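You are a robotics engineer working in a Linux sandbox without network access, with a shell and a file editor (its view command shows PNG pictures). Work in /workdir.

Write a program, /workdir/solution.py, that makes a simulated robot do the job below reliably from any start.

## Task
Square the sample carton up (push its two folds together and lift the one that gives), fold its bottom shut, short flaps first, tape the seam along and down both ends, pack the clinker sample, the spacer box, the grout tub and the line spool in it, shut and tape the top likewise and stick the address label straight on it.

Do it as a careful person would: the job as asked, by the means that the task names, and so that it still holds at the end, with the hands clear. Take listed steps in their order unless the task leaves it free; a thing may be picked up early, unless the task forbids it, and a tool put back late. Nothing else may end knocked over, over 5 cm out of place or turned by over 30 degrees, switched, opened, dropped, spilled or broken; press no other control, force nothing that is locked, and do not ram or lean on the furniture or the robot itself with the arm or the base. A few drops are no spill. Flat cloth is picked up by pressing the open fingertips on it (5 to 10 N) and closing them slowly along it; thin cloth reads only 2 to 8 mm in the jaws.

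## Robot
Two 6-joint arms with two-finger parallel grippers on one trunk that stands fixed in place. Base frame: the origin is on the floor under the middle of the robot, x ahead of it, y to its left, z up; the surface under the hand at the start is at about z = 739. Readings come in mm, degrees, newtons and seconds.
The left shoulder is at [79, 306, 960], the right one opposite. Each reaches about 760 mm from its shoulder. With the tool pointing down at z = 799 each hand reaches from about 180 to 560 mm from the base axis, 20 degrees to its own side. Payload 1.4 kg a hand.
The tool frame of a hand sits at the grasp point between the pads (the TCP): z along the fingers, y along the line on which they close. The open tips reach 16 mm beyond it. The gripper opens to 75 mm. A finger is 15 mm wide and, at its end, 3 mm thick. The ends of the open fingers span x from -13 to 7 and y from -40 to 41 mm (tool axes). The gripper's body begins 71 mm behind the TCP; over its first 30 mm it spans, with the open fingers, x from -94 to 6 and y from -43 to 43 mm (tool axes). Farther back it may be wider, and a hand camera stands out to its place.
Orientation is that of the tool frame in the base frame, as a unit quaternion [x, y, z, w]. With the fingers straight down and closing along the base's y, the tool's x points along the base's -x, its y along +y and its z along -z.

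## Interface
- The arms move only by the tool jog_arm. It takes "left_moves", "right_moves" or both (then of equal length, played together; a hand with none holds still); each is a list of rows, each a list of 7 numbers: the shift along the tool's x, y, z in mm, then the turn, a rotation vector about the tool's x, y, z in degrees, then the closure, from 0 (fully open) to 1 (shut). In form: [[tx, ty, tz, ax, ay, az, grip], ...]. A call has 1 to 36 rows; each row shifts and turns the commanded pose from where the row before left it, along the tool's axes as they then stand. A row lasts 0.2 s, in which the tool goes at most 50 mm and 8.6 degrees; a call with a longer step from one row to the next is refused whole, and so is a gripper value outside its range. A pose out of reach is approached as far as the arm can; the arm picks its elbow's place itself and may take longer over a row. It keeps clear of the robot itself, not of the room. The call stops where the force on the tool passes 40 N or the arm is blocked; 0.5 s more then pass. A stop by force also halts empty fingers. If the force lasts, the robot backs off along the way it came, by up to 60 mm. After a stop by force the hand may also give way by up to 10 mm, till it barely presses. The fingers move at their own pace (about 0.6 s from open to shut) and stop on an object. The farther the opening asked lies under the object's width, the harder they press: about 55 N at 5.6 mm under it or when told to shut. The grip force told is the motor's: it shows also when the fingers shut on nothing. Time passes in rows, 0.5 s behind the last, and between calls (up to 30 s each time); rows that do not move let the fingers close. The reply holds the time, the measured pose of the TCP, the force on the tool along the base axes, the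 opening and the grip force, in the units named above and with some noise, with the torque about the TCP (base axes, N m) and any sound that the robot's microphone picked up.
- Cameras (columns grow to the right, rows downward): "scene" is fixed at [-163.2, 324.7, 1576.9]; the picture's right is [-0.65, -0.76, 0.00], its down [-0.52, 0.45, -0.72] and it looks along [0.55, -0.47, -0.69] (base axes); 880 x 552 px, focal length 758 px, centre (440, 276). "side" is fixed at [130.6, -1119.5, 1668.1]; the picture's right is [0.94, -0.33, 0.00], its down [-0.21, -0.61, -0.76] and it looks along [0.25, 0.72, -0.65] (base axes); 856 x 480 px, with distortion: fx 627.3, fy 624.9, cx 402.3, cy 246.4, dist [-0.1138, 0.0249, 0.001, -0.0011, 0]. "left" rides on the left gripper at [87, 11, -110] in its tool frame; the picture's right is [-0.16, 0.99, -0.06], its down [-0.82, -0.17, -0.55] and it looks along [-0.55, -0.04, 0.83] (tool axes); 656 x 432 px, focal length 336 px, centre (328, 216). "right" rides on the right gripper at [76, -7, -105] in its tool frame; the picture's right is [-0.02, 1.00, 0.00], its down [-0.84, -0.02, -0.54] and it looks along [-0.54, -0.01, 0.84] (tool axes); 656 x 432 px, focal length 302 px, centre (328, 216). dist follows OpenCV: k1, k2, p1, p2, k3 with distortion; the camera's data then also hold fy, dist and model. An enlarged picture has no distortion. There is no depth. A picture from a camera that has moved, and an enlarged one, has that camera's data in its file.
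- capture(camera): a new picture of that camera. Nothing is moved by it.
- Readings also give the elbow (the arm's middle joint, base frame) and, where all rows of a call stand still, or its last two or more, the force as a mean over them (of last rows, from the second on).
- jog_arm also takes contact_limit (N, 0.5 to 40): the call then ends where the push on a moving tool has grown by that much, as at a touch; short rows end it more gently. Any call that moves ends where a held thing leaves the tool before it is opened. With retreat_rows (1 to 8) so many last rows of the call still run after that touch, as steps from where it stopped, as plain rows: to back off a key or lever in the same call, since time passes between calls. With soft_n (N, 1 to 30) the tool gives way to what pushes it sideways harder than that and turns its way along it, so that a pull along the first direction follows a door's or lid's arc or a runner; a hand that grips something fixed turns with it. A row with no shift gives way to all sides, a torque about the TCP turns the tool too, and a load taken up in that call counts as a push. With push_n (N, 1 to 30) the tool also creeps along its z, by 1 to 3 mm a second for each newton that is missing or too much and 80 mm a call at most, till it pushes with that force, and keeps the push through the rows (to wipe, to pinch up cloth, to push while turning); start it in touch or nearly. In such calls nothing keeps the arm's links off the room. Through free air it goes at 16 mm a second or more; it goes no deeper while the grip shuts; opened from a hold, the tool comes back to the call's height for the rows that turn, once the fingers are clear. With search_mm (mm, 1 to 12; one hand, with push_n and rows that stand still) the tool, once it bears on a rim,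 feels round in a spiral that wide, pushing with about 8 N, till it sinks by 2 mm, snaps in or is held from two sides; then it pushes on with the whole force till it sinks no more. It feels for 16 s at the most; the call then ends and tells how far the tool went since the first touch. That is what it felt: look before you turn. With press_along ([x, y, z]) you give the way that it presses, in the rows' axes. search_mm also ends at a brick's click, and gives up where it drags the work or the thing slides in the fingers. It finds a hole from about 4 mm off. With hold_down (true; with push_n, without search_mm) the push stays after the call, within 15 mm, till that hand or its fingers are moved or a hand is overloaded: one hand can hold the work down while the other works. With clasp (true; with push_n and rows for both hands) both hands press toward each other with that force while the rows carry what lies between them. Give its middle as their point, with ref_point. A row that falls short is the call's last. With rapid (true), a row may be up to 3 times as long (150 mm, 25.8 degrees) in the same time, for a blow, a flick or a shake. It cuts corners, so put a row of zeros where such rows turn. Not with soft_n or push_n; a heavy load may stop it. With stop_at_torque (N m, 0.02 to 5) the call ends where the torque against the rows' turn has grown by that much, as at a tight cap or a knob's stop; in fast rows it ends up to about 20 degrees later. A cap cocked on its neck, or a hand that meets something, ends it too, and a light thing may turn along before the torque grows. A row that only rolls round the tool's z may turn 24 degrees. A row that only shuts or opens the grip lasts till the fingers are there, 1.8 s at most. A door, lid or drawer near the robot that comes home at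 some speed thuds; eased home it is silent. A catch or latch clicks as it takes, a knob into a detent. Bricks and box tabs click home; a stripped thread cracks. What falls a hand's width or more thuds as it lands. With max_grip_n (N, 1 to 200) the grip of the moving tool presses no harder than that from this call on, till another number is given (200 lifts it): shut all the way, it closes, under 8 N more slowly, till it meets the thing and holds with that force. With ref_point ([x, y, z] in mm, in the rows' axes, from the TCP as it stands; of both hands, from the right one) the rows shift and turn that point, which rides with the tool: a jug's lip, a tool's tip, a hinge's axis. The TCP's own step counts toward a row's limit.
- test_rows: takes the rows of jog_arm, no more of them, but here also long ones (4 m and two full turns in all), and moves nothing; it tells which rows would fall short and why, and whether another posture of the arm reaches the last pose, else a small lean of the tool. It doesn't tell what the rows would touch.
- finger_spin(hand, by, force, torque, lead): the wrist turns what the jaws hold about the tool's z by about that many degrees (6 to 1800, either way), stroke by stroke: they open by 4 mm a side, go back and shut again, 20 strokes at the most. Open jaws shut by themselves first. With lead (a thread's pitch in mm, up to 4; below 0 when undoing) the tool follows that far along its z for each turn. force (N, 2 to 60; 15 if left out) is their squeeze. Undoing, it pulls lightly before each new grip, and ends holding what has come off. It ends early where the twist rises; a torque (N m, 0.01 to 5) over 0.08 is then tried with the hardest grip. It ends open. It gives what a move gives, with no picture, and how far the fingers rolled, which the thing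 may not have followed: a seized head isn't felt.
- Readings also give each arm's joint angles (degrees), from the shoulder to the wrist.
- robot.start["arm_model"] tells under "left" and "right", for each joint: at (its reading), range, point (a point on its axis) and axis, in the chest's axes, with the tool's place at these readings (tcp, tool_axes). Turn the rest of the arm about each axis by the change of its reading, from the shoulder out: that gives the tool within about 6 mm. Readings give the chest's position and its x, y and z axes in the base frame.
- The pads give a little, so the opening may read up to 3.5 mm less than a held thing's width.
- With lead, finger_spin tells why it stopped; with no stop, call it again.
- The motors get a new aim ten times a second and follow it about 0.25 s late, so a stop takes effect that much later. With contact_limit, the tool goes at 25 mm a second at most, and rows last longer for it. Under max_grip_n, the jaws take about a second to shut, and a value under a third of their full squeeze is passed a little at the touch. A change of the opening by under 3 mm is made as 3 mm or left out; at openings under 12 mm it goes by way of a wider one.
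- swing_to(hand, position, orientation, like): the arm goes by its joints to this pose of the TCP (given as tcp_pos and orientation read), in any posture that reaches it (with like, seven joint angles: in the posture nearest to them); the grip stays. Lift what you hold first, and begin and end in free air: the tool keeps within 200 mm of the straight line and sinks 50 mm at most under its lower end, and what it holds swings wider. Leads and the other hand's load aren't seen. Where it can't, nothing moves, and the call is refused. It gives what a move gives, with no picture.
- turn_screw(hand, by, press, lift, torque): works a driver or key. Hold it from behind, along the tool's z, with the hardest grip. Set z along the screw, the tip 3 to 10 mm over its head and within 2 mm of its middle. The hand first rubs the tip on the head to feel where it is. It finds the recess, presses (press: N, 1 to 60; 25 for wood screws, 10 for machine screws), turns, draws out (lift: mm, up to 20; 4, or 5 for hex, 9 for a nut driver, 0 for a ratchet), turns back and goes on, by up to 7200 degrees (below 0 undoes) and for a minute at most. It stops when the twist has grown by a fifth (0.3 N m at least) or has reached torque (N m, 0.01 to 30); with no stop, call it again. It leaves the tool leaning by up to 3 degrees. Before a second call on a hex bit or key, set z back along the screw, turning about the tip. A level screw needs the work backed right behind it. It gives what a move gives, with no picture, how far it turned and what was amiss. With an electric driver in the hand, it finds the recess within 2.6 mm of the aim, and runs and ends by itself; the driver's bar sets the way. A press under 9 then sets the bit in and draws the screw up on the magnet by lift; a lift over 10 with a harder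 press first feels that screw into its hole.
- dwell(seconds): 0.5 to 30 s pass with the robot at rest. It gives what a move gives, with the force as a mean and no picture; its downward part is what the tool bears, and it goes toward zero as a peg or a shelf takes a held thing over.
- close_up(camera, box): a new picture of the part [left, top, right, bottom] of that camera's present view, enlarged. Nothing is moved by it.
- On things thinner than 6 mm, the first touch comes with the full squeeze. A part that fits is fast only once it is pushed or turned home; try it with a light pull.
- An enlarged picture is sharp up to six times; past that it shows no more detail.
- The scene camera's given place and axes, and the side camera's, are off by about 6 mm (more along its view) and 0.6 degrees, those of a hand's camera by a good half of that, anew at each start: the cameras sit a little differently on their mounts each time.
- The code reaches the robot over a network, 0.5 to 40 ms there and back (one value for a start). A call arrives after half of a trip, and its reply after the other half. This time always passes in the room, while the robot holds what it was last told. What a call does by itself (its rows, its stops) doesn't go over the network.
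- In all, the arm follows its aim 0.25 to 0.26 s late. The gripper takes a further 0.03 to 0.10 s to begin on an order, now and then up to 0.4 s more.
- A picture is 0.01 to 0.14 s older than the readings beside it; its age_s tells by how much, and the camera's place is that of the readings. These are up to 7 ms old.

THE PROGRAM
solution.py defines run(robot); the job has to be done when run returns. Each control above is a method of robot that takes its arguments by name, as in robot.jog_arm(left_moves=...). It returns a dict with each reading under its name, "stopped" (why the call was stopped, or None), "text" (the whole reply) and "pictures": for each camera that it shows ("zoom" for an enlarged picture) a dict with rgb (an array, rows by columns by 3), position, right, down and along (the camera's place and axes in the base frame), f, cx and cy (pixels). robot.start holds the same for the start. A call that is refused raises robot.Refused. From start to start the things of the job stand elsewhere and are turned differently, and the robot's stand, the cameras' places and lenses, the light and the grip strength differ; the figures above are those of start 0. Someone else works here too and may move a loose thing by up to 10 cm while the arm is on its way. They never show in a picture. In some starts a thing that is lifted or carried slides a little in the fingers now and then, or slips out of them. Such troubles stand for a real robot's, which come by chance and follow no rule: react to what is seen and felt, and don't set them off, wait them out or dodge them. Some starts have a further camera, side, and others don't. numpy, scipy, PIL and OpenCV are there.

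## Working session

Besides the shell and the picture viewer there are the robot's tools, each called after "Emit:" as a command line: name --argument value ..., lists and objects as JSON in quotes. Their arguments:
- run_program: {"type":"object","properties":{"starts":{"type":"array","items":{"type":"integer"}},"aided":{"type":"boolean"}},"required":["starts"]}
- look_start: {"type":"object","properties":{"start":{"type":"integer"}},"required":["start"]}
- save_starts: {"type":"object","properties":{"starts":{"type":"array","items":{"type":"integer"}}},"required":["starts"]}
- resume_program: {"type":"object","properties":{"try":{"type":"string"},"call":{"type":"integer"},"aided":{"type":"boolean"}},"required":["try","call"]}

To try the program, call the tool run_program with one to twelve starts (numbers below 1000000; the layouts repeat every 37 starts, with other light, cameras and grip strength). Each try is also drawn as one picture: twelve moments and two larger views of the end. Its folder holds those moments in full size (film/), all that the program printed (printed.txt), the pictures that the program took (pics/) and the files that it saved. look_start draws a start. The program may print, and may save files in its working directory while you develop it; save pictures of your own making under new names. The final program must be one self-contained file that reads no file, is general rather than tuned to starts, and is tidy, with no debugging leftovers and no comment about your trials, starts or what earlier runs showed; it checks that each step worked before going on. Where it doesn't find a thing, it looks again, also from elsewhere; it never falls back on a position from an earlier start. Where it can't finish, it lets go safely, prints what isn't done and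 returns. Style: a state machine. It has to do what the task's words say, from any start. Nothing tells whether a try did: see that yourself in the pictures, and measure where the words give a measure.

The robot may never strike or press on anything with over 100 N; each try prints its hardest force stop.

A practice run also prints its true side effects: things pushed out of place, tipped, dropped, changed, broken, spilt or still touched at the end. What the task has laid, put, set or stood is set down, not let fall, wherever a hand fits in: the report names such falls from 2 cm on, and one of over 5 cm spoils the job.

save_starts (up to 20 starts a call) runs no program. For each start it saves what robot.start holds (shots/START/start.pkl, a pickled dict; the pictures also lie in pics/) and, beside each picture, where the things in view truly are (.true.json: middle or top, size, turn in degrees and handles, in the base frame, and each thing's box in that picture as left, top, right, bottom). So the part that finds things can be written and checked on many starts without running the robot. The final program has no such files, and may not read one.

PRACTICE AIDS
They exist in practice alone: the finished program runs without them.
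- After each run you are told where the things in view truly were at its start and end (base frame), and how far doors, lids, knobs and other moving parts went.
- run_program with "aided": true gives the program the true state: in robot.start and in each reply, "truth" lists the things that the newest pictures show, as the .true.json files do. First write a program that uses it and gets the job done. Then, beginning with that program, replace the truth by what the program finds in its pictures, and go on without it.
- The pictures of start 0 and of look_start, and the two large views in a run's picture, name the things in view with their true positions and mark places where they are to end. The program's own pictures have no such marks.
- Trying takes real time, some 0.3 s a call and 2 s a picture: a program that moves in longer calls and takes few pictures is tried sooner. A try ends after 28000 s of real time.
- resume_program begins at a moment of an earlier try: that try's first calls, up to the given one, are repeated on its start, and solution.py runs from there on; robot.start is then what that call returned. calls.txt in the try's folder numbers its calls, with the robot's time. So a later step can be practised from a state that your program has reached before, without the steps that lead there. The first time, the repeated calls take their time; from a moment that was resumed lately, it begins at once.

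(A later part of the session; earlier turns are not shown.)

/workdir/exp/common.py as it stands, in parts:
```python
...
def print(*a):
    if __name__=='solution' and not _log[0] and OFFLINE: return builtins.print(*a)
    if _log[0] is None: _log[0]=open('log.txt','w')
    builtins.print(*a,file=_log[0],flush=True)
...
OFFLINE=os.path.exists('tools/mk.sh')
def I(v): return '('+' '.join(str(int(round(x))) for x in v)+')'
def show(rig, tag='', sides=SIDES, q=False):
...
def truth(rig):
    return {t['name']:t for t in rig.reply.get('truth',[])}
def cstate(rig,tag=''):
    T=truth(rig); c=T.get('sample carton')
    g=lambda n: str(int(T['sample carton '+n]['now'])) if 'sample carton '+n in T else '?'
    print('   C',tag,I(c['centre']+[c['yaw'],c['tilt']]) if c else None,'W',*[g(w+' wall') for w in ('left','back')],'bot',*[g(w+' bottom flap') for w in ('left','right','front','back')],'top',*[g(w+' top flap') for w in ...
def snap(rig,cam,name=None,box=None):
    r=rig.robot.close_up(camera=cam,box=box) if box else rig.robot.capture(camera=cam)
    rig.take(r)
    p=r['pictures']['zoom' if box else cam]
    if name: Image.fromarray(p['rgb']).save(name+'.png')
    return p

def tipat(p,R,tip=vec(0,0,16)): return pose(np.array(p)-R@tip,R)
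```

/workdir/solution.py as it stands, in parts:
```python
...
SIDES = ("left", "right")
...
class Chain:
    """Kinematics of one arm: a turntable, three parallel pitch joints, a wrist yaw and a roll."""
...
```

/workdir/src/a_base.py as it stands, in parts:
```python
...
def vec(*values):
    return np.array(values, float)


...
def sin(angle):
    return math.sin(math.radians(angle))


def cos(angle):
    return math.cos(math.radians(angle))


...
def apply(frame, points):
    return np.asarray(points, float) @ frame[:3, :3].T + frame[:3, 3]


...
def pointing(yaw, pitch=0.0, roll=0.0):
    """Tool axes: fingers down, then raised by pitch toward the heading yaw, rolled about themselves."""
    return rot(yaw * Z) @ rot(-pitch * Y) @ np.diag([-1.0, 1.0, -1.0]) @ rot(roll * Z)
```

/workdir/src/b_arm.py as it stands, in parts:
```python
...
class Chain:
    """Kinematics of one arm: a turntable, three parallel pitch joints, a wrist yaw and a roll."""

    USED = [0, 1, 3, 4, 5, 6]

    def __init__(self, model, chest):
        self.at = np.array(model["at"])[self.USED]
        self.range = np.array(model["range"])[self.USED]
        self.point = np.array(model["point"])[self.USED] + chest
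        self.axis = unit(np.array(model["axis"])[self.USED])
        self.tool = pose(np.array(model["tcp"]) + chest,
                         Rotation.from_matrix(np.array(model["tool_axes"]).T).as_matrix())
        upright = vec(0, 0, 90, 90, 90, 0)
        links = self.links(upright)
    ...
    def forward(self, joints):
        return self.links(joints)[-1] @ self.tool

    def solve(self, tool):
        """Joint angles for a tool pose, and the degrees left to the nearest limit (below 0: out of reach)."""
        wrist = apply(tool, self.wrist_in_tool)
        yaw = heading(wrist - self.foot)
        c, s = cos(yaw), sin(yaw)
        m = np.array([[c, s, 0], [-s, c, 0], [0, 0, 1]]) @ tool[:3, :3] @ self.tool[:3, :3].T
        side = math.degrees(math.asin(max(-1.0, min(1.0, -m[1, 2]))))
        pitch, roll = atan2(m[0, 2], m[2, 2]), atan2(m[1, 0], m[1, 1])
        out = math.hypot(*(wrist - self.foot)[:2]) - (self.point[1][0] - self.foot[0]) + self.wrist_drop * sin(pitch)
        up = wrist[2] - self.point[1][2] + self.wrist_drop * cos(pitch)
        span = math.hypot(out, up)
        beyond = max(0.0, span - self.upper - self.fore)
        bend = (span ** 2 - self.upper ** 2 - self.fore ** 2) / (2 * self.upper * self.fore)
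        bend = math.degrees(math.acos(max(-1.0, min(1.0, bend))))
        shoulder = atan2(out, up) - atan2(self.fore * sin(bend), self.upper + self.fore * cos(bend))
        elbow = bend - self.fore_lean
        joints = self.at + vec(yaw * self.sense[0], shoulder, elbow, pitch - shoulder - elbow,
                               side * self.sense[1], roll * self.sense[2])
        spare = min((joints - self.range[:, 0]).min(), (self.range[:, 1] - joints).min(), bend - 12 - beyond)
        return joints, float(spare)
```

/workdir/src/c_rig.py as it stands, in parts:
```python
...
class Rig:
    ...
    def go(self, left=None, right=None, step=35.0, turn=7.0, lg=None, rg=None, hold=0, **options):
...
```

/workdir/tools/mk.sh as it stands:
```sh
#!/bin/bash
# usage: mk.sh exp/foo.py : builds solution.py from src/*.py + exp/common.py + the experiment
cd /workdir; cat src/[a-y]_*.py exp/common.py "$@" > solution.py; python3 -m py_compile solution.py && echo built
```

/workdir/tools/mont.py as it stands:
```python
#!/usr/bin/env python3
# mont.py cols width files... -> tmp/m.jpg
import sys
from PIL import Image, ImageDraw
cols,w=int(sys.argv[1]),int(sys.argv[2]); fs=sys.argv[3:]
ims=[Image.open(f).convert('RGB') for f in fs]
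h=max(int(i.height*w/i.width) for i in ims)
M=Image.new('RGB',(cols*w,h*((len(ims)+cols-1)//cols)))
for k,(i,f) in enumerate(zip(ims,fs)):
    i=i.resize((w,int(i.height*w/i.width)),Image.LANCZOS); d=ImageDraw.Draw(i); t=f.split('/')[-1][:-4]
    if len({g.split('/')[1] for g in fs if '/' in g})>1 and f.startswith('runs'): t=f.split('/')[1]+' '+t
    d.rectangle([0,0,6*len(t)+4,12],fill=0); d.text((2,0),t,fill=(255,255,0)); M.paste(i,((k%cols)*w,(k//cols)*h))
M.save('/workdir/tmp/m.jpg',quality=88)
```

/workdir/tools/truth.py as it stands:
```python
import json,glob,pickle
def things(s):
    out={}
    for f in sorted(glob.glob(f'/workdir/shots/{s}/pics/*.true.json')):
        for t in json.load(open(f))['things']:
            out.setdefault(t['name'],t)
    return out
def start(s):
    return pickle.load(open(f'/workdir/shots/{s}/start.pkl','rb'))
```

```bash
cd /workdir; d=$(ls -d runs/* | tail -1); cat $d/log.txt;  tools/mont.py 2 600 $d/[bcg]*.png
```

```text
#3 above L(382 32 778) e(0 1 2) a(0 0 0) F(-2 0 1) w0 R(429 -408 783) e(1 -2 4) a(0 0 0) F(-1 0 2) w75
#4 z-4 L(385 29 762) e(3 -3 10) a(-1 -1 0) F(-2 1 4) w0 R(439 -405 772) e(11 1 18) a(1 -3 1) F(0 2 5) w75
#5 in L(388 16 758) e(3 6 7) a(-1 0 0) F(-2 5 5) w0 R(440 -385 766) e(14 -5 9) a(0 -3 1) F(1 -1 4) w75
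   C  (398 -105 746 -85 0) W 2 178 bot 0 0 ? ? top 0 0 ? 0
#6 in L(388 15 758) e(2 13 7) a(0 1 1) F(-3 8 7) w0 R(439 -383 763) e(15 -12 7) a(-1 -4 0) F(2 -3 4) w75
   C  (398 -105 746 -85 0) W 2 178 bot 0 0 ? ? top 0 0 ? 0
#8 al5 L(388 15 758) e(2 13 7) a(0 1 1) F(-2 10 9) w0 R(431 -384 770) e(6 -14 0) a(-4 -2 0) F(-2 -2 0) w75
   C  (395 -105 749 -87 1) W 2 178 bot 0 0 ? ? top 0 0 ? 0
#9 al10 L(388 15 758) e(2 13 7) a(0 1 1) F(-2 10 9) w0 R(430 -385 778) e(5 -15 -4) a(-3 -1 0) F(-1 -2 0) w75
   C  (395 -105 751 -87 2) W 2 178 bot 0 0 ? ? top 0 0 ? 0
#10 al20 L(388 15 758) e(2 13 7) a(0 1 1) F(-2 10 9) w0 R(431 -384 797) e(7 -19 -6) a(-5 -2 0) F(-1 -3 0) w75
   C  (395 -105 758 -86 6) W 2 178 bot 0 0 ? ? top 0 0 ? 0
#12 al40 L(388 15 758) e(2 13 7) a(0 1 1) F(-2 10 9) w0 R(433 -374 839) e(12 -34 -7) a(-6 -5 0) F(2 -10 1) w75
   C  (396 -103 769 -86 12) W 2 178 bot 0 0 ? ? top 0 0 0 0
#13 al60 L(388 15 758) e(2 13 7) a(0 1 1) F(-2 10 9) w0 R(439 -362 871) e(22 -60 -7) a(-12 -8 0) F(1 -17 4) w75
   C  (398 -100 777 -85 16) W 2 178 bot 0 0 ? ? top 0 0 0 0
#15 al75 L(388 15 758) e(2 13 7) a(0 1 1) F(-2 9 9) w0 R(460 -352 892) e(46 -84 -1) a(-16 -14 -1) F(3 -21 7) w75
   C  (404 -98 782 -81 19) W 2 178 bot 0 0 ? ? top 0 0 0 0
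#16 al90 L(387 18 759) e(2 17 7) a(1 1 1) F(-3 12 10) w0 R(486 -336 908) e(76 -105 10) a(-21 -21 -4) F(5 -25 10) w75
   C  (413 -91 786 -76 21) W 2 178 bot 0 0 0 ? top 0 0 0 ?
#17 al105 L(387 23 759) e(2 21 7) a(2 2 1) F(-2 12 11) w0 R(524 -313 927) e(118 -118 34) a(-21 -30 -9) F(9 -27 12) w74
   C  (426 -82 790 -68 23) W 2 178 bot 0 0 0 ? top 0 0 0 ?
STOPPED stopped in row 6 (right hand): the arm was blocked (hand on something outside); the commanded pose is now the measured one
#18 al120 L(386 26 759) e(1 25 8) a(2 2 1) F(-3 12 11) w0 R(582 -288 971) e(0 0 0) a(0 0 0) F(14 -27 15) w75
   >> stops so far 1
   C  (448 -84 764 -58 5) W 2 178 bot 0 ? 0 ? top 0 0 0 ?
   C  (448 -83 746 -58 0) W 2 178 bot 0 0 0 0 top 0 ? 0 ?
   C  (448 -83 746 -58 0) W 2 ? bot 0 0 ? 0 top 0 ? 0 ?
   C  (448 -83 746 -58 0) W 2 ? bot 0 0 ? 0 top 0 ? 0 ?
   C  (448 -83 746 -58 0) W 2 ? bot 0 0 ? 0 top 0 ? 0 ?
   C  (448 -83 746 -58 0) W 2 ? bot 0 0 ? 0 top 0 ? 0 ?
```

View /workdir/tmp/m.jpg

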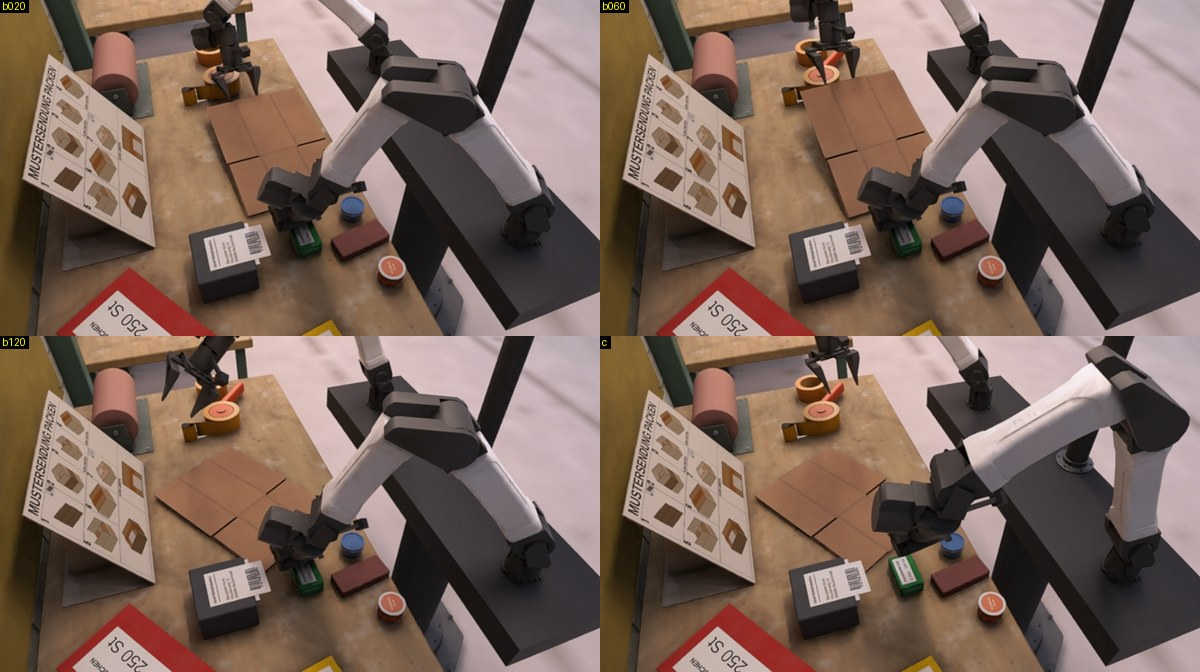

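```bash
cd /workdir; python3 - <<'E'
s=open('src/b_arm.py').read()
s=s.replace('''    def solve(self''','''    def jacobian(self, joints, point):
        """Columns: speed of a point (mm/rad) and spin of the tool for each joint."""
        links = self.links(joints)
        axes = np.array([link[:3, :3] @ a for link, a in zip(links, self.axis)])
        places = np.array([apply(link, p) for link, p in zip(links, self.point)])
        return np.vstack([np.cross(axes, point - places).T, axes.T])

    def pressing(self, tool, point, force):
        """The pose to command so that the soft arm stands at the tool pose and exerts the force at the point."""
        joints = self.solve(tool)[0]
        torques = self.jacobian(joints, point)[:3].T @ force / 1000
        return self.forward(joints + np.degrees(torques / self.STIFFNESS))

    def solve(self''').replace('''    USED = [0, 1, 3, 4, 5, 6]
''','''    USED = [0, 1, 3, 4, 5, 6]
    STIFFNESS = vec(80, 80, 80, 10, 10, 10)
''')
open('src/b_arm.py','w').write(s)
s=open('exp/common.py').read()
s+='''
_take=Rig.take
def _logtake(self,reply):
    _take(self,reply)
    if 'left_tcp_pos' in reply and self.left.aim is not None and not reply['stopped'] and not OFFLINE:
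        with open('joints.txt','a') as f:
            for i,h in enumerate(self.hands.values()): builtins.print(self.robot._n,i,*np.round(np.r_[h.chain.solve(h.aim)[0],h.joints,h.force,h.torque],2),file=f)
    return reply
Rig.take=_logtake
def zoom(rig,cam,P,name,half=120):
    c=CAMS.get(cam) or CAMS.setdefault(cam,snap(rig,cam)); d=np.array(P)-c['position']; z=d@c['along']
    u=c['cx']+c['f']*(d@c['right'])/z; w=c['cy']+c['f']*(d@c['down'])/z; r=c['f']*half/z; H,W=c['rgb'].shape[:2]
    return snap(rig,cam,name,[int(max(0,u-r*1.6)),int(max(0,w-r)),int(min(W,u+r*1.6)),int(min(H,w+r))])
CAMS={}
'''
open('exp/common.py','w').write(s)
E
cat > exp/e4.py <<'E'
def run(robot):
    rig=Rig(robot); R=rig.right; L=rig.left
    c=truth(rig)['sample carton']; yaw=c['yaw']; er=vec(cos(yaw),sin(yaw),0); C=np.array(c['centre']); C[2]=c['foot_top_z'][0]
    tip=vec(-3,0,16)
    def lp(a,z,f=0,fz=0): p=C+er*a+z*Z; return L.chain.pressing(tipat(p,pointing(yaw,30,-90),tip),p,f*er+fz*Z)
    def rp(a,z,f=0,fz=0): p=C+er*a+z*Z; return R.chain.pressing(tipat(p,pointing(yaw,-30,-90),tip),p,-f*er+fz*Z)
    rig.go(left=lp(-130,150),right=rp(295,150),lg=1,rg=1)
    rig.go(left=lp(-125,20),right=rp(295,20)); show(rig,'above')
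    rig.go(left=lp(-125,0,0,-4),right=rp(295,0,0,-4),hold=2,step=8); show(rig,'down')
    zl=apply(L.read,tip)[2]-C[2]; zr=apply(R.read,tip)[2]-C[2]; print(zl,zr)
    for h in (7,):
        rig.go(left=lp(-112,zl,1,-2),right=rp(282,zr+h),hold=2,step=5); show(rig,'up'); print(apply(R.read,tip)[2]-C[2]-zr)
        rig.go(left=lp(-112,zl,2,-2),right=rp(272,zr+h,2),hold=2,step=5); show(rig,'in'); print(apply(R.read,tip)[2]-C[2]-zr)
        for f in (6,12,20,28,34):
            rig.go(left=lp(-112,zl,f,-3),right=rp(272,zr+h+(8 if f>6 else 0),f,0.5+f*.03),hold=2,step=6); show(rig,f'f{f}'); cstate(rig)
            if f in (6,28): snap(rig,'left',f'l{f}',[230,110,430,240]); snap(rig,'right',f'r{f}',[230,110,430,240])
            w=truth(rig).get('sample carton left wall',{}).get('now',2)
            if w>4: break
    snap(rig,'side','c')
E
tools/mk.sh exp/e4.py; python3 tools/dry.py 12
```

```text
built
-17.253171420416493 -10.095138676386682
6.986995663793891
9.992580351503875
dry ok
```

Emit:
run_program --starts '[12]' --aided true

```text
start 12: the program ran to its end; ended at 22 s after 15 calls; force stops 0; side effects: none; picture: runs/010_start12/film.png
truly, at the start (base frame, mm): sample carton middle [385.0, -173.0, 747.0], turned -101.0 degrees; clinker sample middle [256.0, 38.0, 759.0], turned 93.0 degrees; sample carton inside top [341.0, -164.0, 829.0], turned -101.0 degrees; spacer box middle [399.0, 6.0, 763.0], turned -115.0 degrees; grout tub middle [269.0, 143.0, 765.0], turned 172.0 degrees; line spool middle [298.0, 273.0, 762.0], turned -78.0 degrees; address label middle [512.0, 56.0, 821.0], turned -87.0 degrees; sample carton left bottom flap middle [305.0, -126.0, 754.0], turned to 0.0 degrees (shut 90.0, open 0.0); sample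 carton front bottom flap middle [296.0, -155.0, 747.0], turned to 0.0 degrees (shut 90.0, open 0.0); sample carton left wall middle [391.0, -143.0, 754.0], turned to 2.0 degrees (shut 90.0, open 0.0); sample carton back bottom flap middle [265.0, -312.0, 757.0], turned to 0.0 degrees (shut 90.0, open 0.0); sample carton back wall middle [354.0, -330.0, 757.0], turned to 178.0 degrees (shut 90.0, open 0.0); sample carton right bottom flap middle [263.0, -342.0, 750.0], turned to -0.0 degrees (shut 90.0, open 0.0); sample carton left top flap middle [477.0, -160.0, 754.0], turned to 0.0 degrees (shut 90.0, open 0.0); sample carton front top flap middle [475.0, -190.0, 747.0], turned to 0.0 degrees (shut 90.0, open 0.0); sample carton right wall middle [349.0, -359.0, 750.0], turned to 2.0 degrees (shut 90.0, open 0.0)
truly, at the end (base frame, mm): sample carton middle [388.0, -158.0, 747.0], turned -102.0 degrees; clinker sample middle [256.0, 38.0, 759.0], turned 93.0 degrees; sample carton inside top [344.0, -149.0, 829.0], turned -102.0 degrees; spacer box middle [398.0, 7.0, 763.0], turned -116.0 degrees; grout tub middle [269.0, 143.0, 765.0], turned 172.0 degrees; line spool middle [298.0, 273.0, 762.0], turned -78.0 degrees; address label middle [512.0, 56.0, 821.0], turned -87.0 degrees; sample carton back wall middle [356.0, -314.0, 757.0], turned to 178.0 degrees (shut 90.0, open 0.0); sample carton right wall middle [350.0, -344.0, 750.0], turned to 2.0 degrees (shut 90.0, open 0.0); sample carton back bottom flap middle [267.0, -296.0, 757.0], turned to 0.0 degrees (shut 90.0, open 0.0); sample carton front bottom flap middle [299.0, -139.0, 747.0], turned to 0.0 degrees (shut 90.0, open 0.0); sample carton right bottom flap middle [264.0, -326.0, 750.0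], turned to -0.0 degrees (shut 90.0, open 0.0); sample carton left wall middle [394.0, -128.0, 754.0], turned to 2.0 degrees (shut 90.0, open 0.0); sample carton left bottom flap middle [308.0, -111.0, 754.0], turned to 0.0 degrees (shut 90.0, open 0.0); sample carton back top flap middle [445.0, -333.0, 757.0], turned to 0.0 degrees (shut 90.0, open 0.0); sample carton right top flap middle [436.0, -361.0, 750.0], turned to -0.0 degrees (shut 90.0, open 0.0)
truly, parts that move: sample carton left bottom flap turns from 90 (shut) to 0 (open) degrees: 0 at the start, 0 to 0 on the way, 0 at the end; sample carton front bottom flap turns from 90 (shut) to 0 (open) degrees: 0 at the start, 0 to 0 on the way, 0 at the end; sample carton left wall turns from 90 (shut) to 0 (open) degrees: 2 at the start, 2 to 2 on the way, 2 at the end; sample carton back bottom flap turns from 90 (shut) to 0 (open) degrees: 0 at the start, 0 to 0 on the way, 0 at the end; sample carton back wall turns from 90 (shut) to 0 (open) degrees: 178 at the start, 178 to 178 on the way, 178 at the end; sample carton right bottom flap turns from 90 (shut) to 0 (open) degrees: -0 at the start, -0 to -0 on the way, -0 at the end; sample carton left top flap turns from 90 (shut) to 0 (open) degrees: 0 at the start, 0 to 0 on the way, 0 at the end; sample carton front top flap turns from 90 (shut) to 0 (open) degrees: 0 at the start, 0 to 0 on the way, 0 at the end
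```

```bash
cd /workdir; d=$(ls -d runs/* | tail -1); cat $d/log.txt;  tools/mont.py 3 500 $d/[lrc]*.png
```

```text
#3 above L(411 -40 782) e(3 2 2) a(0 0 0) F(-1 1 0) w0 R(324 -471 782) e(0 -2 2) a(0 0 0) F(0 0 0) w0
#4 down L(412 -39 778) e(9 -7 35) a(-2 -2 0) F(-4 3 12) w0 R(326 -474 762) e(1 2 13) a(1 0 0) F(0 -2 6) w0
18.18804772117221 2.5330823456425833
#5 up L(405 -54 776) e(3 0 5) a(0 -1 0) F(0 0 0) w0 R(325 -458 767) e(-2 -1 -2) a(0 1 0) F(0 0 0) w0
4.864182936574366
#6 in L(402 -59 776) e(1 0 2) a(0 0 0) F(0 0 0) w0 R(327 -440 770) e(-1 -3 -2) a(0 0 0) F(0 -1 -1) w0
8.086130973574654
#7 f6 L(397 -75 780) e(1 1 2) a(0 0 0) F(0 0 0) w0 R(326 -420 780) e(0 -2 0) a(0 0 0) F(-1 0 0) w0
   C  (388 -158 747 -102 0) W 2 178 bot 0 0 0 ? top 0 0 0 ?
#10 f12 L(388 -100 792) e(0 3 -2) a(0 0 0) F(0 0 0) w0 R(323 -392 799) e(-1 -1 -1) a(0 0 0) F(0 0 -1) w0
   C  (388 -158 747 -102 0) W 2 178 bot 0 0 0 0 top 0 ? 0 ?
#11 f20 L(374 -132 812) e(0 3 -4) a(1 0 0) F(-1 1 0) w0 R(323 -361 820) e(1 -2 0) a(-1 -1 0) F(0 0 0) w0
   C  (388 -158 747 -102 0) W 2 178 bot 0 0 0 0 top 0 ? 0 ?
#12 f28 L(357 -163 836) e(1 2 -5) a(0 0 0) F(2 -2 -1) w0 R(324 -334 842) e(1 -2 0) a(-1 0 0) F(0 -1 0) w0
   C  (388 -158 747 -102 0) W 2 178 bot 0 0 0 0 top 0 ? 0 ?
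#15 f34 L(342 -181 856) e(1 2 -4) a(0 0 0) F(1 -1 -1) w0 R(324 -315 859) e(0 -1 0) a(0 0 0) F(1 -1 -1) w0
   C  (388 -158 747 -102 0) W 2 178 bot 0 0 0 0 top ? 0 ? 0
```

View /workdir/tmp/m.jpg

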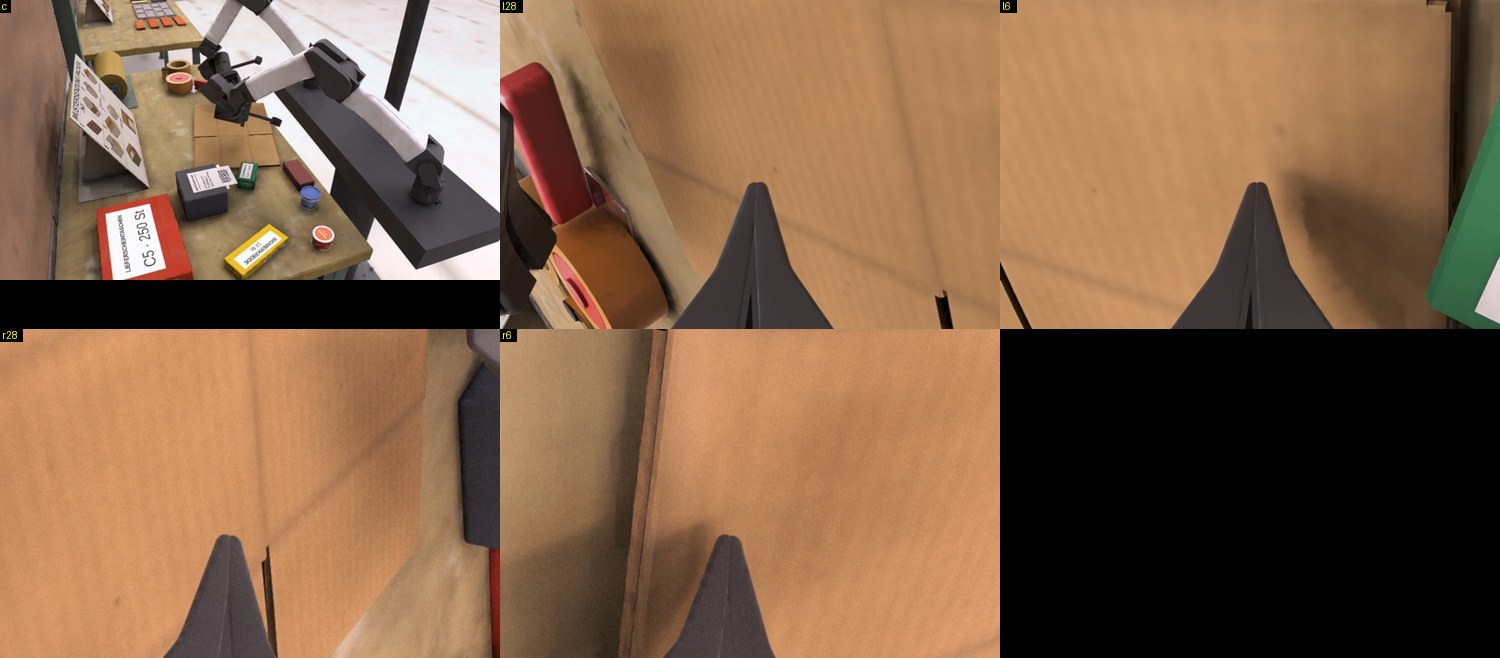

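Emit:
run_program --starts '[4]' --aided true

```text
start 4: the program crashed; ended at 0 s after 0 calls; force stops 0; side effects: none; picture: runs/011_start4/film.png
truly, at the start (base frame, mm): sample carton middle [358.0, -124.0, 737.0], turned -82.0 degrees; clinker sample middle [323.0, 127.0, 747.0], turned -91.0 degrees; sample carton inside top [314.0, -130.0, 818.0], turned -82.0 degrees; spacer box middle [471.0, 233.0, 753.0], turned 93.0 degrees; grout tub middle [590.0, 248.0, 753.0], turned -60.0 degrees; line spool middle [436.0, 146.0, 752.0], turned -93.0 degrees; address label middle [537.0, 104.0, 810.0], turned -95.0 degrees; sample carton left bottom flap middle [268.0, -107.0, 743.0], turned to 0.0 degrees (shut 90.0, open 0.0); sample carton left wall middle [354.0, -94.0, 743.0], turned to 2.0 degrees (shut 90.0, open 0.0); sample carton front bottom flap middle [268.0, -137.0, 737.0], turned to 0.0 degrees (shut 90.0, open 0.0); sample carton left top flap middle [441.0, -82.0, 743.0], turned to 0.0 degrees (shut 90.0, open 0.0); sample carton front top flap middle [449.0, -112.0, 737.0], turned to 0.0 degrees (shut 90.0, open 0.0); sample carton back bottom flap middle [290.0, -295.0, 746.0], turned to 0.0 degrees (shut 90.0, open 0.0); sample carton back wall middle [380.0, -283.0, 746.0], turned to 178.0 degrees (shut 90.0, open 0.0); sample carton right bottom flap middle [298.0, -325.0, 739.0], turned to -0.0 degrees (shut 90.0, open 0.0); sample carton right wall middle [385.0, -313.0, 739.0], turned to 2.0 degrees (shut 90.0, open 0.0)
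truly, at the end (base frame, mm): sample carton middle [358.0, -124.0, 737.0], turned -82.0 degrees; clinker sample middle [323.0, 127.0, 747.0], turned -91.0 degrees; sample carton inside top [314.0, -130.0, 818.0], turned -82.0 degrees; spacer box middle [471.0, 233.0, 753.0], turned 93.0 degrees; grout tub middle [590.0, 248.0, 753.0], turned -60.0 degrees; line spool middle [436.0, 146.0, 752.0], turned -93.0 degrees; address label middle [537.0, 104.0, 810.0], turned -95.0 degrees; sample carton left bottom flap middle [268.0, -107.0, 743.0], turned to 0.0 degrees (shut 90.0, open 0.0); sample carton left wall middle [354.0, -94.0, 743.0], turned to 2.0 degrees (shut 90.0, open 0.0); sample carton front bottom flap middle [268.0, -137.0, 737.0], turned to 0.0 degrees (shut 90.0, open 0.0); sample carton left top flap middle [441.0, -82.0, 743.0], turned to 0.0 degrees (shut 90.0, open 0.0); sample carton front top flap middle [449.0, -112.0, 737.0], turned to 0.0 degrees (shut 90.0, open 0.0); sample carton back bottom flap middle [290.0, -295.0, 746.0], turned to 0.0 degrees (shut 90.0, open 0.0); sample carton back wall middle [380.0, -283.0, 746.0], turned to 178.0 degrees (shut 90.0, open 0.0); sample carton right bottom flap middle [298.0, -325.0, 739.0], turned to -0.0 degrees (shut 90.0, open 0.0); sample carton right wall middle [385.0, -313.0, 739.0], turned to 2.0 degrees (shut 90.0, open 0.0)
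truly, parts that move: sample carton left bottom flap turns from 90 (shut) to 0 (open) degrees: 0 at the start, 0 to 0 on the way, 0 at the end; sample carton left wall turns from 90 (shut) to 0 (open) degrees: 2 at the start, 2 to 2 on the way, 2 at the end; sample carton front bottom flap turns from 90 (shut) to 0 (open) degrees: 0 at the start, 0 to 0 on the way, 0 at the end; sample carton left top flap turns from 90 (shut) to 0 (open) degrees: 0 at the start, 0 to 0 on the way, 0 at the end; sample carton front top flap turns from 90 (shut) to 0 (open) degrees: 0 at the start, 0 to 0 on the way, 0 at the end; sample carton back bottom flap turns from 90 (shut) to 0 (open) degrees: 0 at the start, 0 to 0 on the way, 0 at the end; sample carton back wall turns from 90 (shut) to 0 (open) degrees: 178 at the start, 178 to 178 on the way, 178 at the end; sample carton right bottom flap turns from 90 (shut) to 0 (open) degrees: -0 at the start, -0 to -0 on the way, -0 at the end
Traceback (most recent call last):
  File "solution.py", line 309, in run
    rig.go(left=lp(-130,150),right=rp(295,150),lg=1,rg=1)
    ~~~~~~^^^^^^^^^^^^^^^^^^^^^^^^^^^^^^^^^^^^^^^^^^^^^^^
  File "solution.py", line 238, in go
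    raise Trouble(f"the {s} hand cannot reach {tool[:3, 3].round()} {joints.round()} {spare:.1f}")
<run_path>.Trouble: the right hand cannot reach [ 397. -424.  899.] [-27.  47.  63.  88.  66. -39.] -0.5
```

```bash
cd /workdir; d=$(ls -d runs/* | tail -1); cat $d/log.txt;  tools/mont.py 3 500 $d/[lrc]*.png; cat > tools/fitk.py <<'E'
import sys,glob; sys.path[:0]=['/workdir','/workdir/tools']
from solution import *; import truth as TR
ch=[Chain(TR.start(0)['arm_model'][s],vec(0,0,960)) for s in SIDES]
D=np.vstack([np.loadtxt(f) for f in glob.glob('runs/*/joints.txt')]); A=[];B=[]
for r in D:
    c=ch[int(r[1])]; q=r[8:14]; J=c.jacobian(q,c.forward(q)[:3,3])
    A.append(np.radians(q-r[2:8])); B.append(J[:3].T@r[14:17]/1000+J[3:].T@r[17:20])
A=np.array(A);B=np.array(B)
for j in range(6):
    k=A[:,j]@B[:,j]/(A[:,j]@A[:,j]); print(j,round(k,1),round(np.std(B[:,j]-k*A[:,j]),2),round(abs(B[:,j]).max(),2),'defl pct',np.degrees(np.percentile(abs(A[:,j]),[25,50,75])).round(2).tolist())
E
python3 tools/fitk.py
```

```text
0 30.7 0.15 0.45 defl pct [0.11, 0.15, 0.2]
1 71.9 0.39 5.17 defl pct [0.21, 0.27, 0.44]
2 41.7 0.4 1.77 defl pct [0.12, 0.18, 0.33]
3 10.8 0.2 0.54 defl pct [0.11, 0.18, 0.31]
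4 10.4 0.09 0.33 defl pct [0.15, 0.21, 0.38]
5 7.0 0.03 0.09 defl pct [0.03, 0.15, 0.24]cat: runs/011_start4/log.txt: No such file or directory
Traceback (most recent call last):
  File "/workdir/tools/mont.py", line 6, in <module>
    ims=[Image.open(f).convert('RGB') for f in fs]
         ~~~~~~~~~~^^^
FileNotFoundError: [Errno 2] No such file or directory: 'runs/011_start4/[lrc]*.png'
```

View /workdir/tmp/m.jpg

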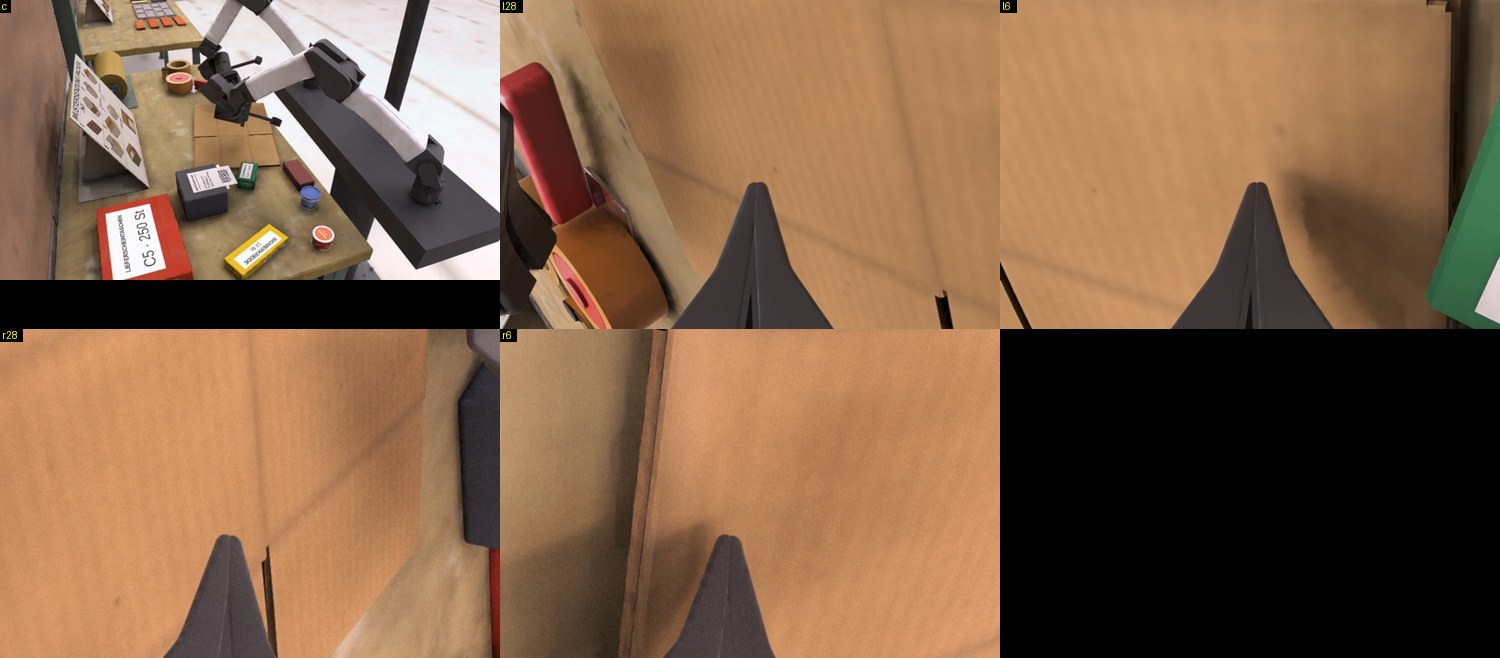

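```bash
cd /workdir; sed -i 's/rp(295,150)/rp(295,100)/' exp/e4.py; sed -i 's/for h in (7,)/for h in (6,)/; s/rig.go(left=lp(-112,zl,f,-3),right=rp(272,zr+h+(8 if f>6 else 0),f,0.5+f\*.03)/rig.go(left=lp(-112,zl,f,-3-f*.2),right=rp(272,zr+h,f,0)/' exp/e4.py
cat >> exp/common.py <<'E'
def guarded(f):
    def run(robot):
        try: f(robot)
        except Exception as e:
            if OFFLINE: raise
            import traceback; print(''.join(traceback.format_exc().splitlines(True)[-9:]))
    return run
E
cat > tools/mk.sh <<'E'
#!/bin/bash
# usage: mk.sh exp/foo.py : builds solution.py from src/*.py + exp/common.py + the experiment
cd /workdir; (cat src/[a-y]_*.py exp/common.py "$@"; echo "run=guarded(run)") > solution.py; python3 -m py_compile solution.py && echo built
E
tools/mk.sh exp/e4.py; python3 tools/dry.py 4
```

```text
built
-13.610150240585654 -11.975677376993417
5.9784351287037225
8.844697041850623
dry ok
```

Emit:
run_program --starts '[4]' --aided true

```text
start 4: the program ran to its end; ended at 23 s after 15 calls; force stops 0; side effects: none; picture: runs/012_start4/film.png
truly, at the start (base frame, mm): sample carton middle [358.0, -124.0, 737.0], turned -82.0 degrees; clinker sample middle [323.0, 127.0, 747.0], turned -91.0 degrees; sample carton inside top [314.0, -130.0, 818.0], turned -82.0 degrees; spacer box middle [471.0, 233.0, 753.0], turned 93.0 degrees; grout tub middle [590.0, 248.0, 753.0], turned -60.0 degrees; line spool middle [436.0, 146.0, 752.0], turned -93.0 degrees; address label middle [537.0, 104.0, 810.0], turned -95.0 degrees; sample carton left bottom flap middle [268.0, -107.0, 743.0], turned to 0.0 degrees (shut 90.0, open 0.0); sample carton left wall middle [354.0, -94.0, 743.0], turned to 2.0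 degrees (shut 90.0, open 0.0); sample carton front bottom flap middle [268.0, -137.0, 737.0], turned to 0.0 degrees (shut 90.0, open 0.0); sample carton left top flap middle [441.0, -82.0, 743.0], turned to 0.0 degrees (shut 90.0, open 0.0); sample carton front top flap middle [449.0, -112.0, 737.0], turned to 0.0 degrees (shut 90.0, open 0.0); sample carton back bottom flap middle [290.0, -295.0, 746.0], turned to 0.0 degrees (shut 90.0, open 0.0); sample carton back wall middle [380.0, -283.0, 746.0], turned to 178.0 degrees (shut 90.0, open 0.0); sample carton right bottom flap middle [298.0, -325.0, 739.0], turned to -0.0 degrees (shut 90.0, open 0.0); sample carton right wall middle [385.0, -313.0, 739.0], turned to 2.0 degrees (shut 90.0, open 0.0)
truly, at the end (base frame, mm): clinker sample middle [323.0, 127.0, 747.0], turned -91.0 degrees; sample carton inside top [318.0, -145.0, 818.0], turned -83.0 degrees; spacer box middle [471.0, 233.0, 753.0], turned 93.0 degrees; grout tub middle [590.0, 248.0, 753.0], turned -60.0 degrees; line spool middle [436.0, 146.0, 752.0], turned -93.0 degrees; address label middle [537.0, 104.0, 810.0], turned -95.0 degrees; sample carton back wall middle [381.0, -299.0, 746.0], turned to 178.0 degrees (shut 90.0, open 0.0); sample carton left wall middle [359.0, -110.0, 743.0], turned to 2.0 degrees (shut 90.0, open 0.0); sample carton back bottom flap middle [291.0, -310.0, 746.0], turned to 0.0 degrees (shut 90.0, open 0.0); sample carton right wall middle [385.0, -329.0, 739.0], turned to 2.0 degrees (shut 90.0, open 0.0); sample carton left top flap middle [446.0, -100.0, 743.0], turned to 0.0 degrees (shut 90.0, open 0.0); sample carton right bottom flap middle [298.0, -339.0, 739.0], turned to -0.0 degrees (shut 90.0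, open 0.0); sample carton left bottom flap middle [272.0, -120.0, 743.0], turned to 0.0 degrees (shut 90.0, open 0.0); sample carton front top flap middle [453.0, -129.0, 737.0], turned to 0.0 degrees (shut 90.0, open 0.0); sample carton front bottom flap middle [272.0, -151.0, 737.0], turned to 0.0 degrees (shut 90.0, open 0.0); sample carton back top flap middle [472.0, -288.0, 746.0], turned to 0.0 degrees (shut 90.0, open 0.0)
truly, parts that move: sample carton left bottom flap turns from 90 (shut) to 0 (open) degrees: 0 at the start, 0 to 0 on the way, 0 at the end; sample carton left wall turns from 90 (shut) to 0 (open) degrees: 2 at the start, 2 to 2 on the way, 2 at the end; sample carton front bottom flap turns from 90 (shut) to 0 (open) degrees: 0 at the start, 0 to 0 on the way, 0 at the end; sample carton left top flap turns from 90 (shut) to 0 (open) degrees: 0 at the start, 0 to 0 on the way, 0 at the end; sample carton front top flap turns from 90 (shut) to 0 (open) degrees: 0 at the start, 0 to 0 on the way, 0 at the end; sample carton back bottom flap turns from 90 (shut) to 0 (open) degrees: 0 at the start, 0 to 0 on the way, 0 at the end; sample carton back wall turns from 90 (shut) to 0 (open) degrees: 178 at the start, 178 to 178 on the way, 178 at the end; sample carton right bottom flap turns from 90 (shut) to 0 (open) degrees: -0 at the start, -0 to -0 on the way, -0 at the end
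```

```bash
cd /workdir; d=$(ls -d runs/* | tail -1); cat $d/log.txt;  tools/mont.py 3 400 $d/[lrc]*.png
```

```text
#3 above L(339 5 772) e(2 -2 3) a(0 0 0) F(-1 0 1) w0 R(398 -426 772) e(0 -1 3) a(0 0 0) F(-2 1 1) w0
#4 down L(332 12 749) e(3 -6 14) a(-2 0 0) F(-1 3 8) w0 R(400 -428 756) e(1 1 19) a(1 0 0) F(-3 1 8) w0
0.16982477104340887 7.271984834768091
#5 up L(338 -6 750) e(1 -1 5) a(0 0 0) F(-1 1 2) w0 R(393 -412 760) e(-3 -1 -2) a(0 0 0) F(1 -1 -1) w0
3.853737733174512
#6 in L(339 -8 751) e(0 1 2) a(0 0 0) F(-1 2 1) w0 R(390 -395 763) e(0 -3 -2) a(-1 0 0) F(1 -1 0) w0
7.235388390993194
#7 f6 L(344 -21 754) e(0 2 1) a(0 0 0) F(0 1 0) w0 R(383 -374 772) e(1 -1 0) a(0 0 0) F(-1 0 0) w0
   C  (362 -139 737 -83 0) W 2 178 bot 0 0 ? 0 top 0 0 ? 0
#10 f12 L(351 -45 768) e(-2 3 -3) a(1 0 0) F(0 0 0) w0 R(372 -347 784) e(-1 -1 1) a(0 0 0) F(-1 0 0) w0
   C  (362 -140 737 -83 0) W 2 178 bot 0 0 ? 0 top 0 0 ? 0
#11 f20 L(362 -76 794) e(0 2 -4) a(1 0 0) F(0 0 0) w0 R(361 -315 802) e(0 -2 0) a(0 0 0) F(1 -1 0) w0
   C  (362 -140 737 -83 0) W 2 178 bot 0 0 ? 0 top 0 ? 0 0
#12 f28 L(366 -106 824) e(0 1 -4) a(1 0 0) F(-1 0 0) w0 R(355 -285 823) e(2 -2 0) a(0 -1 0) F(0 0 1) w0
   C  (362 -140 737 -83 0) W 2 178 bot 0 0 0 0 top 0 ? 0 ?
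#15 f34 L(366 -125 847) e(0 1 -5) a(1 0 0) F(0 0 -1) w0 R(350 -266 839) e(0 -2 -2) a(0 -1 0) F(2 -1 0) w0
   C  (362 -140 737 -83 0) W 2 178 bot 0 0 0 0 top 0 ? 0 ?
```

View /workdir/tmp/m.jpg

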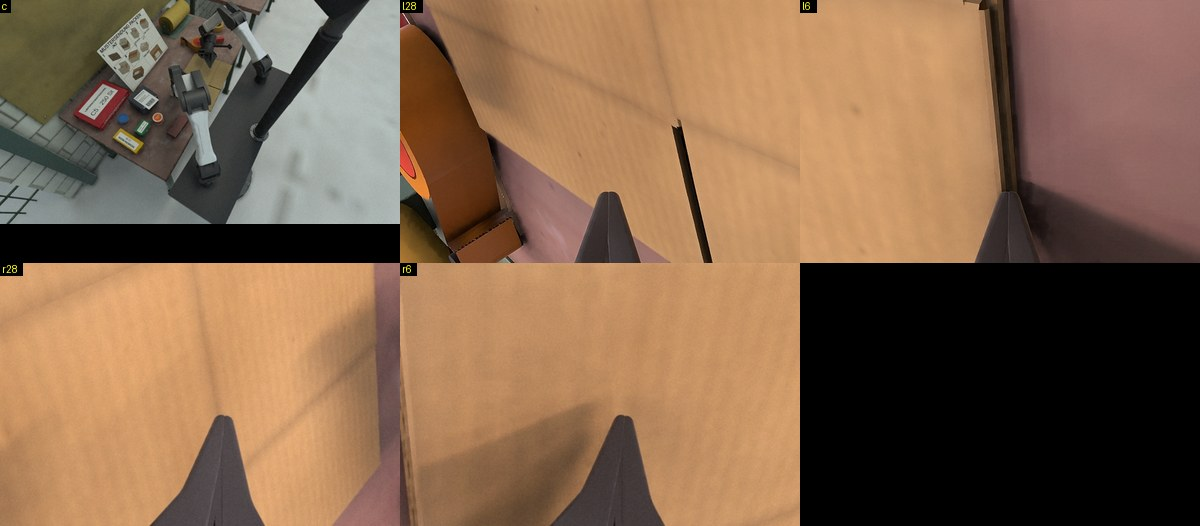

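```bash
cd /workdir; cat > exp/e4.py <<'E'
def run(robot):
    rig=Rig(robot); R=rig.right; L=rig.left
    tip=vec(-3,0,16)
    for h,tilt in ((0,0),(3,30),(6,30)):
        c=truth(rig)['sample carton inside']; yaw=c['yaw']; er=vec(cos(yaw),sin(yaw),0); C=np.array(c['top'])-83.5*Z+44.5*np.cross(Z,er)
        def lp(a,z,f=0,fz=0): p=C+er*a+z*Z; return L.chain.pressing(tipat(p,pointing(yaw,30,-90),tip),p,f*er+fz*Z)
        def rp(a,z,f=0,fz=0): p=C+er*a+z*Z; return R.chain.pressing(tipat(p,pointing(yaw,-tilt,-90),tip),p,-f*er+fz*Z)
        def at(H): d=apply(H.read,tip)-C; return d@er,d[2]
        def rep(t): print(t,'L',np.array(at(L))-[0,zl],I([L.force@er,L.force[2]]),'R',np.array(at(R))-[0,zr],I([R.force@er,R.force[2]]),'W',wall(),truth(rig).get('sample carton',{}).get('tilt'))
        def wall():
            T=truth(rig); return T['sample carton left wall']['now'] if 'sample carton left wall' in T else 180-T.get('sample carton back wall',{}).get('now',178)
        rig.go(left=lp(-130,100),right=rp(295,100),lg=1,rg=1)
        rig.go(left=lp(-130,20),right=rp(295,20))
        rig.go(left=lp(-130,0,0,-2),right=rp(295,2,0,-2),hold=2,step=8)
        zl=at(L)[1]; zr=at(R)[1]; print('h',h,zl,zr)
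        hz=zr+h+(2 if h else 0)
        rig.go(left=lp(-120,zl,0,-2),right=rp(290,hz),hold=2,step=5)
        for k in range(8):
            rig.go(left=lp(-115+4*k,zl-3,0,-2),right=rp(280-4*k,hz),hold=2,step=3); 
            if R.force@er>2: break
        rep('touch')
        al,ar,h2=at(L)[0],*at(R)
        for f in (5,10,16,22,28,34):
            rig.go(left=lp(al,zl,f,-3-f*.2),right=rp(ar,h2+max(0,f-10)*.7,f,0),hold=2,step=6); rep(f'f{f}')
            if f in (10,): snap(rig,'left',f'l{h}',[230,110,430,240]); snap(rig,'right',f'r{h}',[230,110,430,240])
            if wall()>4 or R.force@er<f*.3: break
        if wall()>4: break
        rig.go(left=lp(al,zl),right=rp(ar,h2),hold=2,step=6)
    snap(rig,'scene','c')
E
tools/mk.sh exp/e4.py; python3 tools/dry.py 4 | tail -1
```

```text
built
dry ok
```

Emit:
run_program --starts '[4]' --aided true

```text
start 4: the program ran to its end; ended at 29 s after 20 calls; force stops 0; side effects: sample carton is still touched; sample carton back is still touched; picture: runs/013_start4/film.png
truly, at the start (base frame, mm): sample carton middle [358.0, -124.0, 737.0], turned -82.0 degrees; clinker sample middle [323.0, 127.0, 747.0], turned -91.0 degrees; sample carton inside top [314.0, -130.0, 818.0], turned -82.0 degrees; spacer box middle [471.0, 233.0, 753.0], turned 93.0 degrees; grout tub middle [590.0, 248.0, 753.0], turned -60.0 degrees; line spool middle [436.0, 146.0, 752.0], turned -93.0 degrees; address label middle [537.0, 104.0, 810.0], turned -95.0 degrees; sample carton left bottom flap middle [268.0, -107.0, 743.0], turned to 0.0 degrees (shut 90.0, open 0.0); sample carton left wall middle [354.0, -94.0, 743.0], turned to 2.0 degrees (shut 90.0, open 0.0); sample carton front bottom flap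 middle [268.0, -137.0, 737.0], turned to 0.0 degrees (shut 90.0, open 0.0); sample carton left top flap middle [441.0, -82.0, 743.0], turned to 0.0 degrees (shut 90.0, open 0.0); sample carton front top flap middle [449.0, -112.0, 737.0], turned to 0.0 degrees (shut 90.0, open 0.0); sample carton back bottom flap middle [290.0, -295.0, 746.0], turned to 0.0 degrees (shut 90.0, open 0.0); sample carton back wall middle [380.0, -283.0, 746.0], turned to 178.0 degrees (shut 90.0, open 0.0); sample carton right bottom flap middle [298.0, -325.0, 739.0], turned to -0.0 degrees (shut 90.0, open 0.0); sample carton right wall middle [385.0, -313.0, 739.0], turned to 2.0 degrees (shut 90.0, open 0.0)
truly, at the end (base frame, mm): sample carton middle [355.0, -103.0, 737.0], turned -83.0 degrees; clinker sample middle [323.0, 127.0, 747.0], turned -91.0 degrees; sample carton inside top [312.0, -108.0, 819.0], turned -83.0 degrees; spacer box middle [471.0, 233.0, 753.0], turned 93.0 degrees; grout tub middle [590.0, 248.0, 753.0], turned -60.0 degrees; line spool middle [436.0, 146.0, 752.0], turned -93.0 degrees; address label middle [537.0, 104.0, 810.0], turned -95.0 degrees; sample carton right wall middle [378.0, -291.0, 747.0], turned to 7.3 degrees (shut 90.0, open 0.0); sample carton left wall middle [352.0, -72.0, 751.0], turned to 7.3 degrees (shut 90.0, open 0.0); sample carton back wall middle [374.0, -260.0, 761.0], turned to 172.7 degrees (shut 90.0, open 0.0); sample carton left bottom flap middle [265.0, -83.0, 752.0], turned to -0.0 degrees (shut 90.0, open 0.0); sample carton right bottom flap middle [291.0, -301.0, 748.0], turned to -0.0 degrees (shut 90.0, open 0.0); sample carton right top flap middle [465.0, -281.0, 747.0], turned to 0.4 degrees (shut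 90.0, open 0.0); sample carton left top flap middle [439.0, -62.0, 751.0], turned to 0.0 degrees (shut 90.0, open 0.0); sample carton back bottom flap middle [284.0, -271.0, 762.0], turned to -0.0 degrees (shut 90.0, open 0.0); sample carton front bottom flap middle [265.0, -114.0, 738.0], turned to -0.0 degrees (shut 90.0, open 0.0)
truly, parts that move: sample carton left bottom flap turns from 90 (shut) to 0 (open) degrees: 0 at the start, 0 to 0 on the way, -0 at the end; sample carton left wall turns from 90 (shut) to 0 (open) degrees: 2 at the start, 2 to 7.3 on the way, 7.3 at the end; sample carton front bottom flap turns from 90 (shut) to 0 (open) degrees: 0 at the start, 0 to 0 on the way, -0 at the end; sample carton left top flap turns from 90 (shut) to 0 (open) degrees: 0 at the start, 0 to 0 on the way, 0 at the end; sample carton front top flap turns from 90 (shut) to 0 (open) degrees: 0 at the start, 0 to 0 on the way, 0 at the end; sample carton back bottom flap turns from 90 (shut) to 0 (open) degrees: 0 at the start, 0 to 0 on the way, -0 at the end; sample carton back wall turns from 90 (shut) to 0 (open) degrees: 178 at the start, 172.7 to 178 on the way, 172.7 at the end; sample carton right bottom flap turns from 90 (shut) to 0 (open) degrees: -0 at the start, -0 to -0 on the way, -0 at the end
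```

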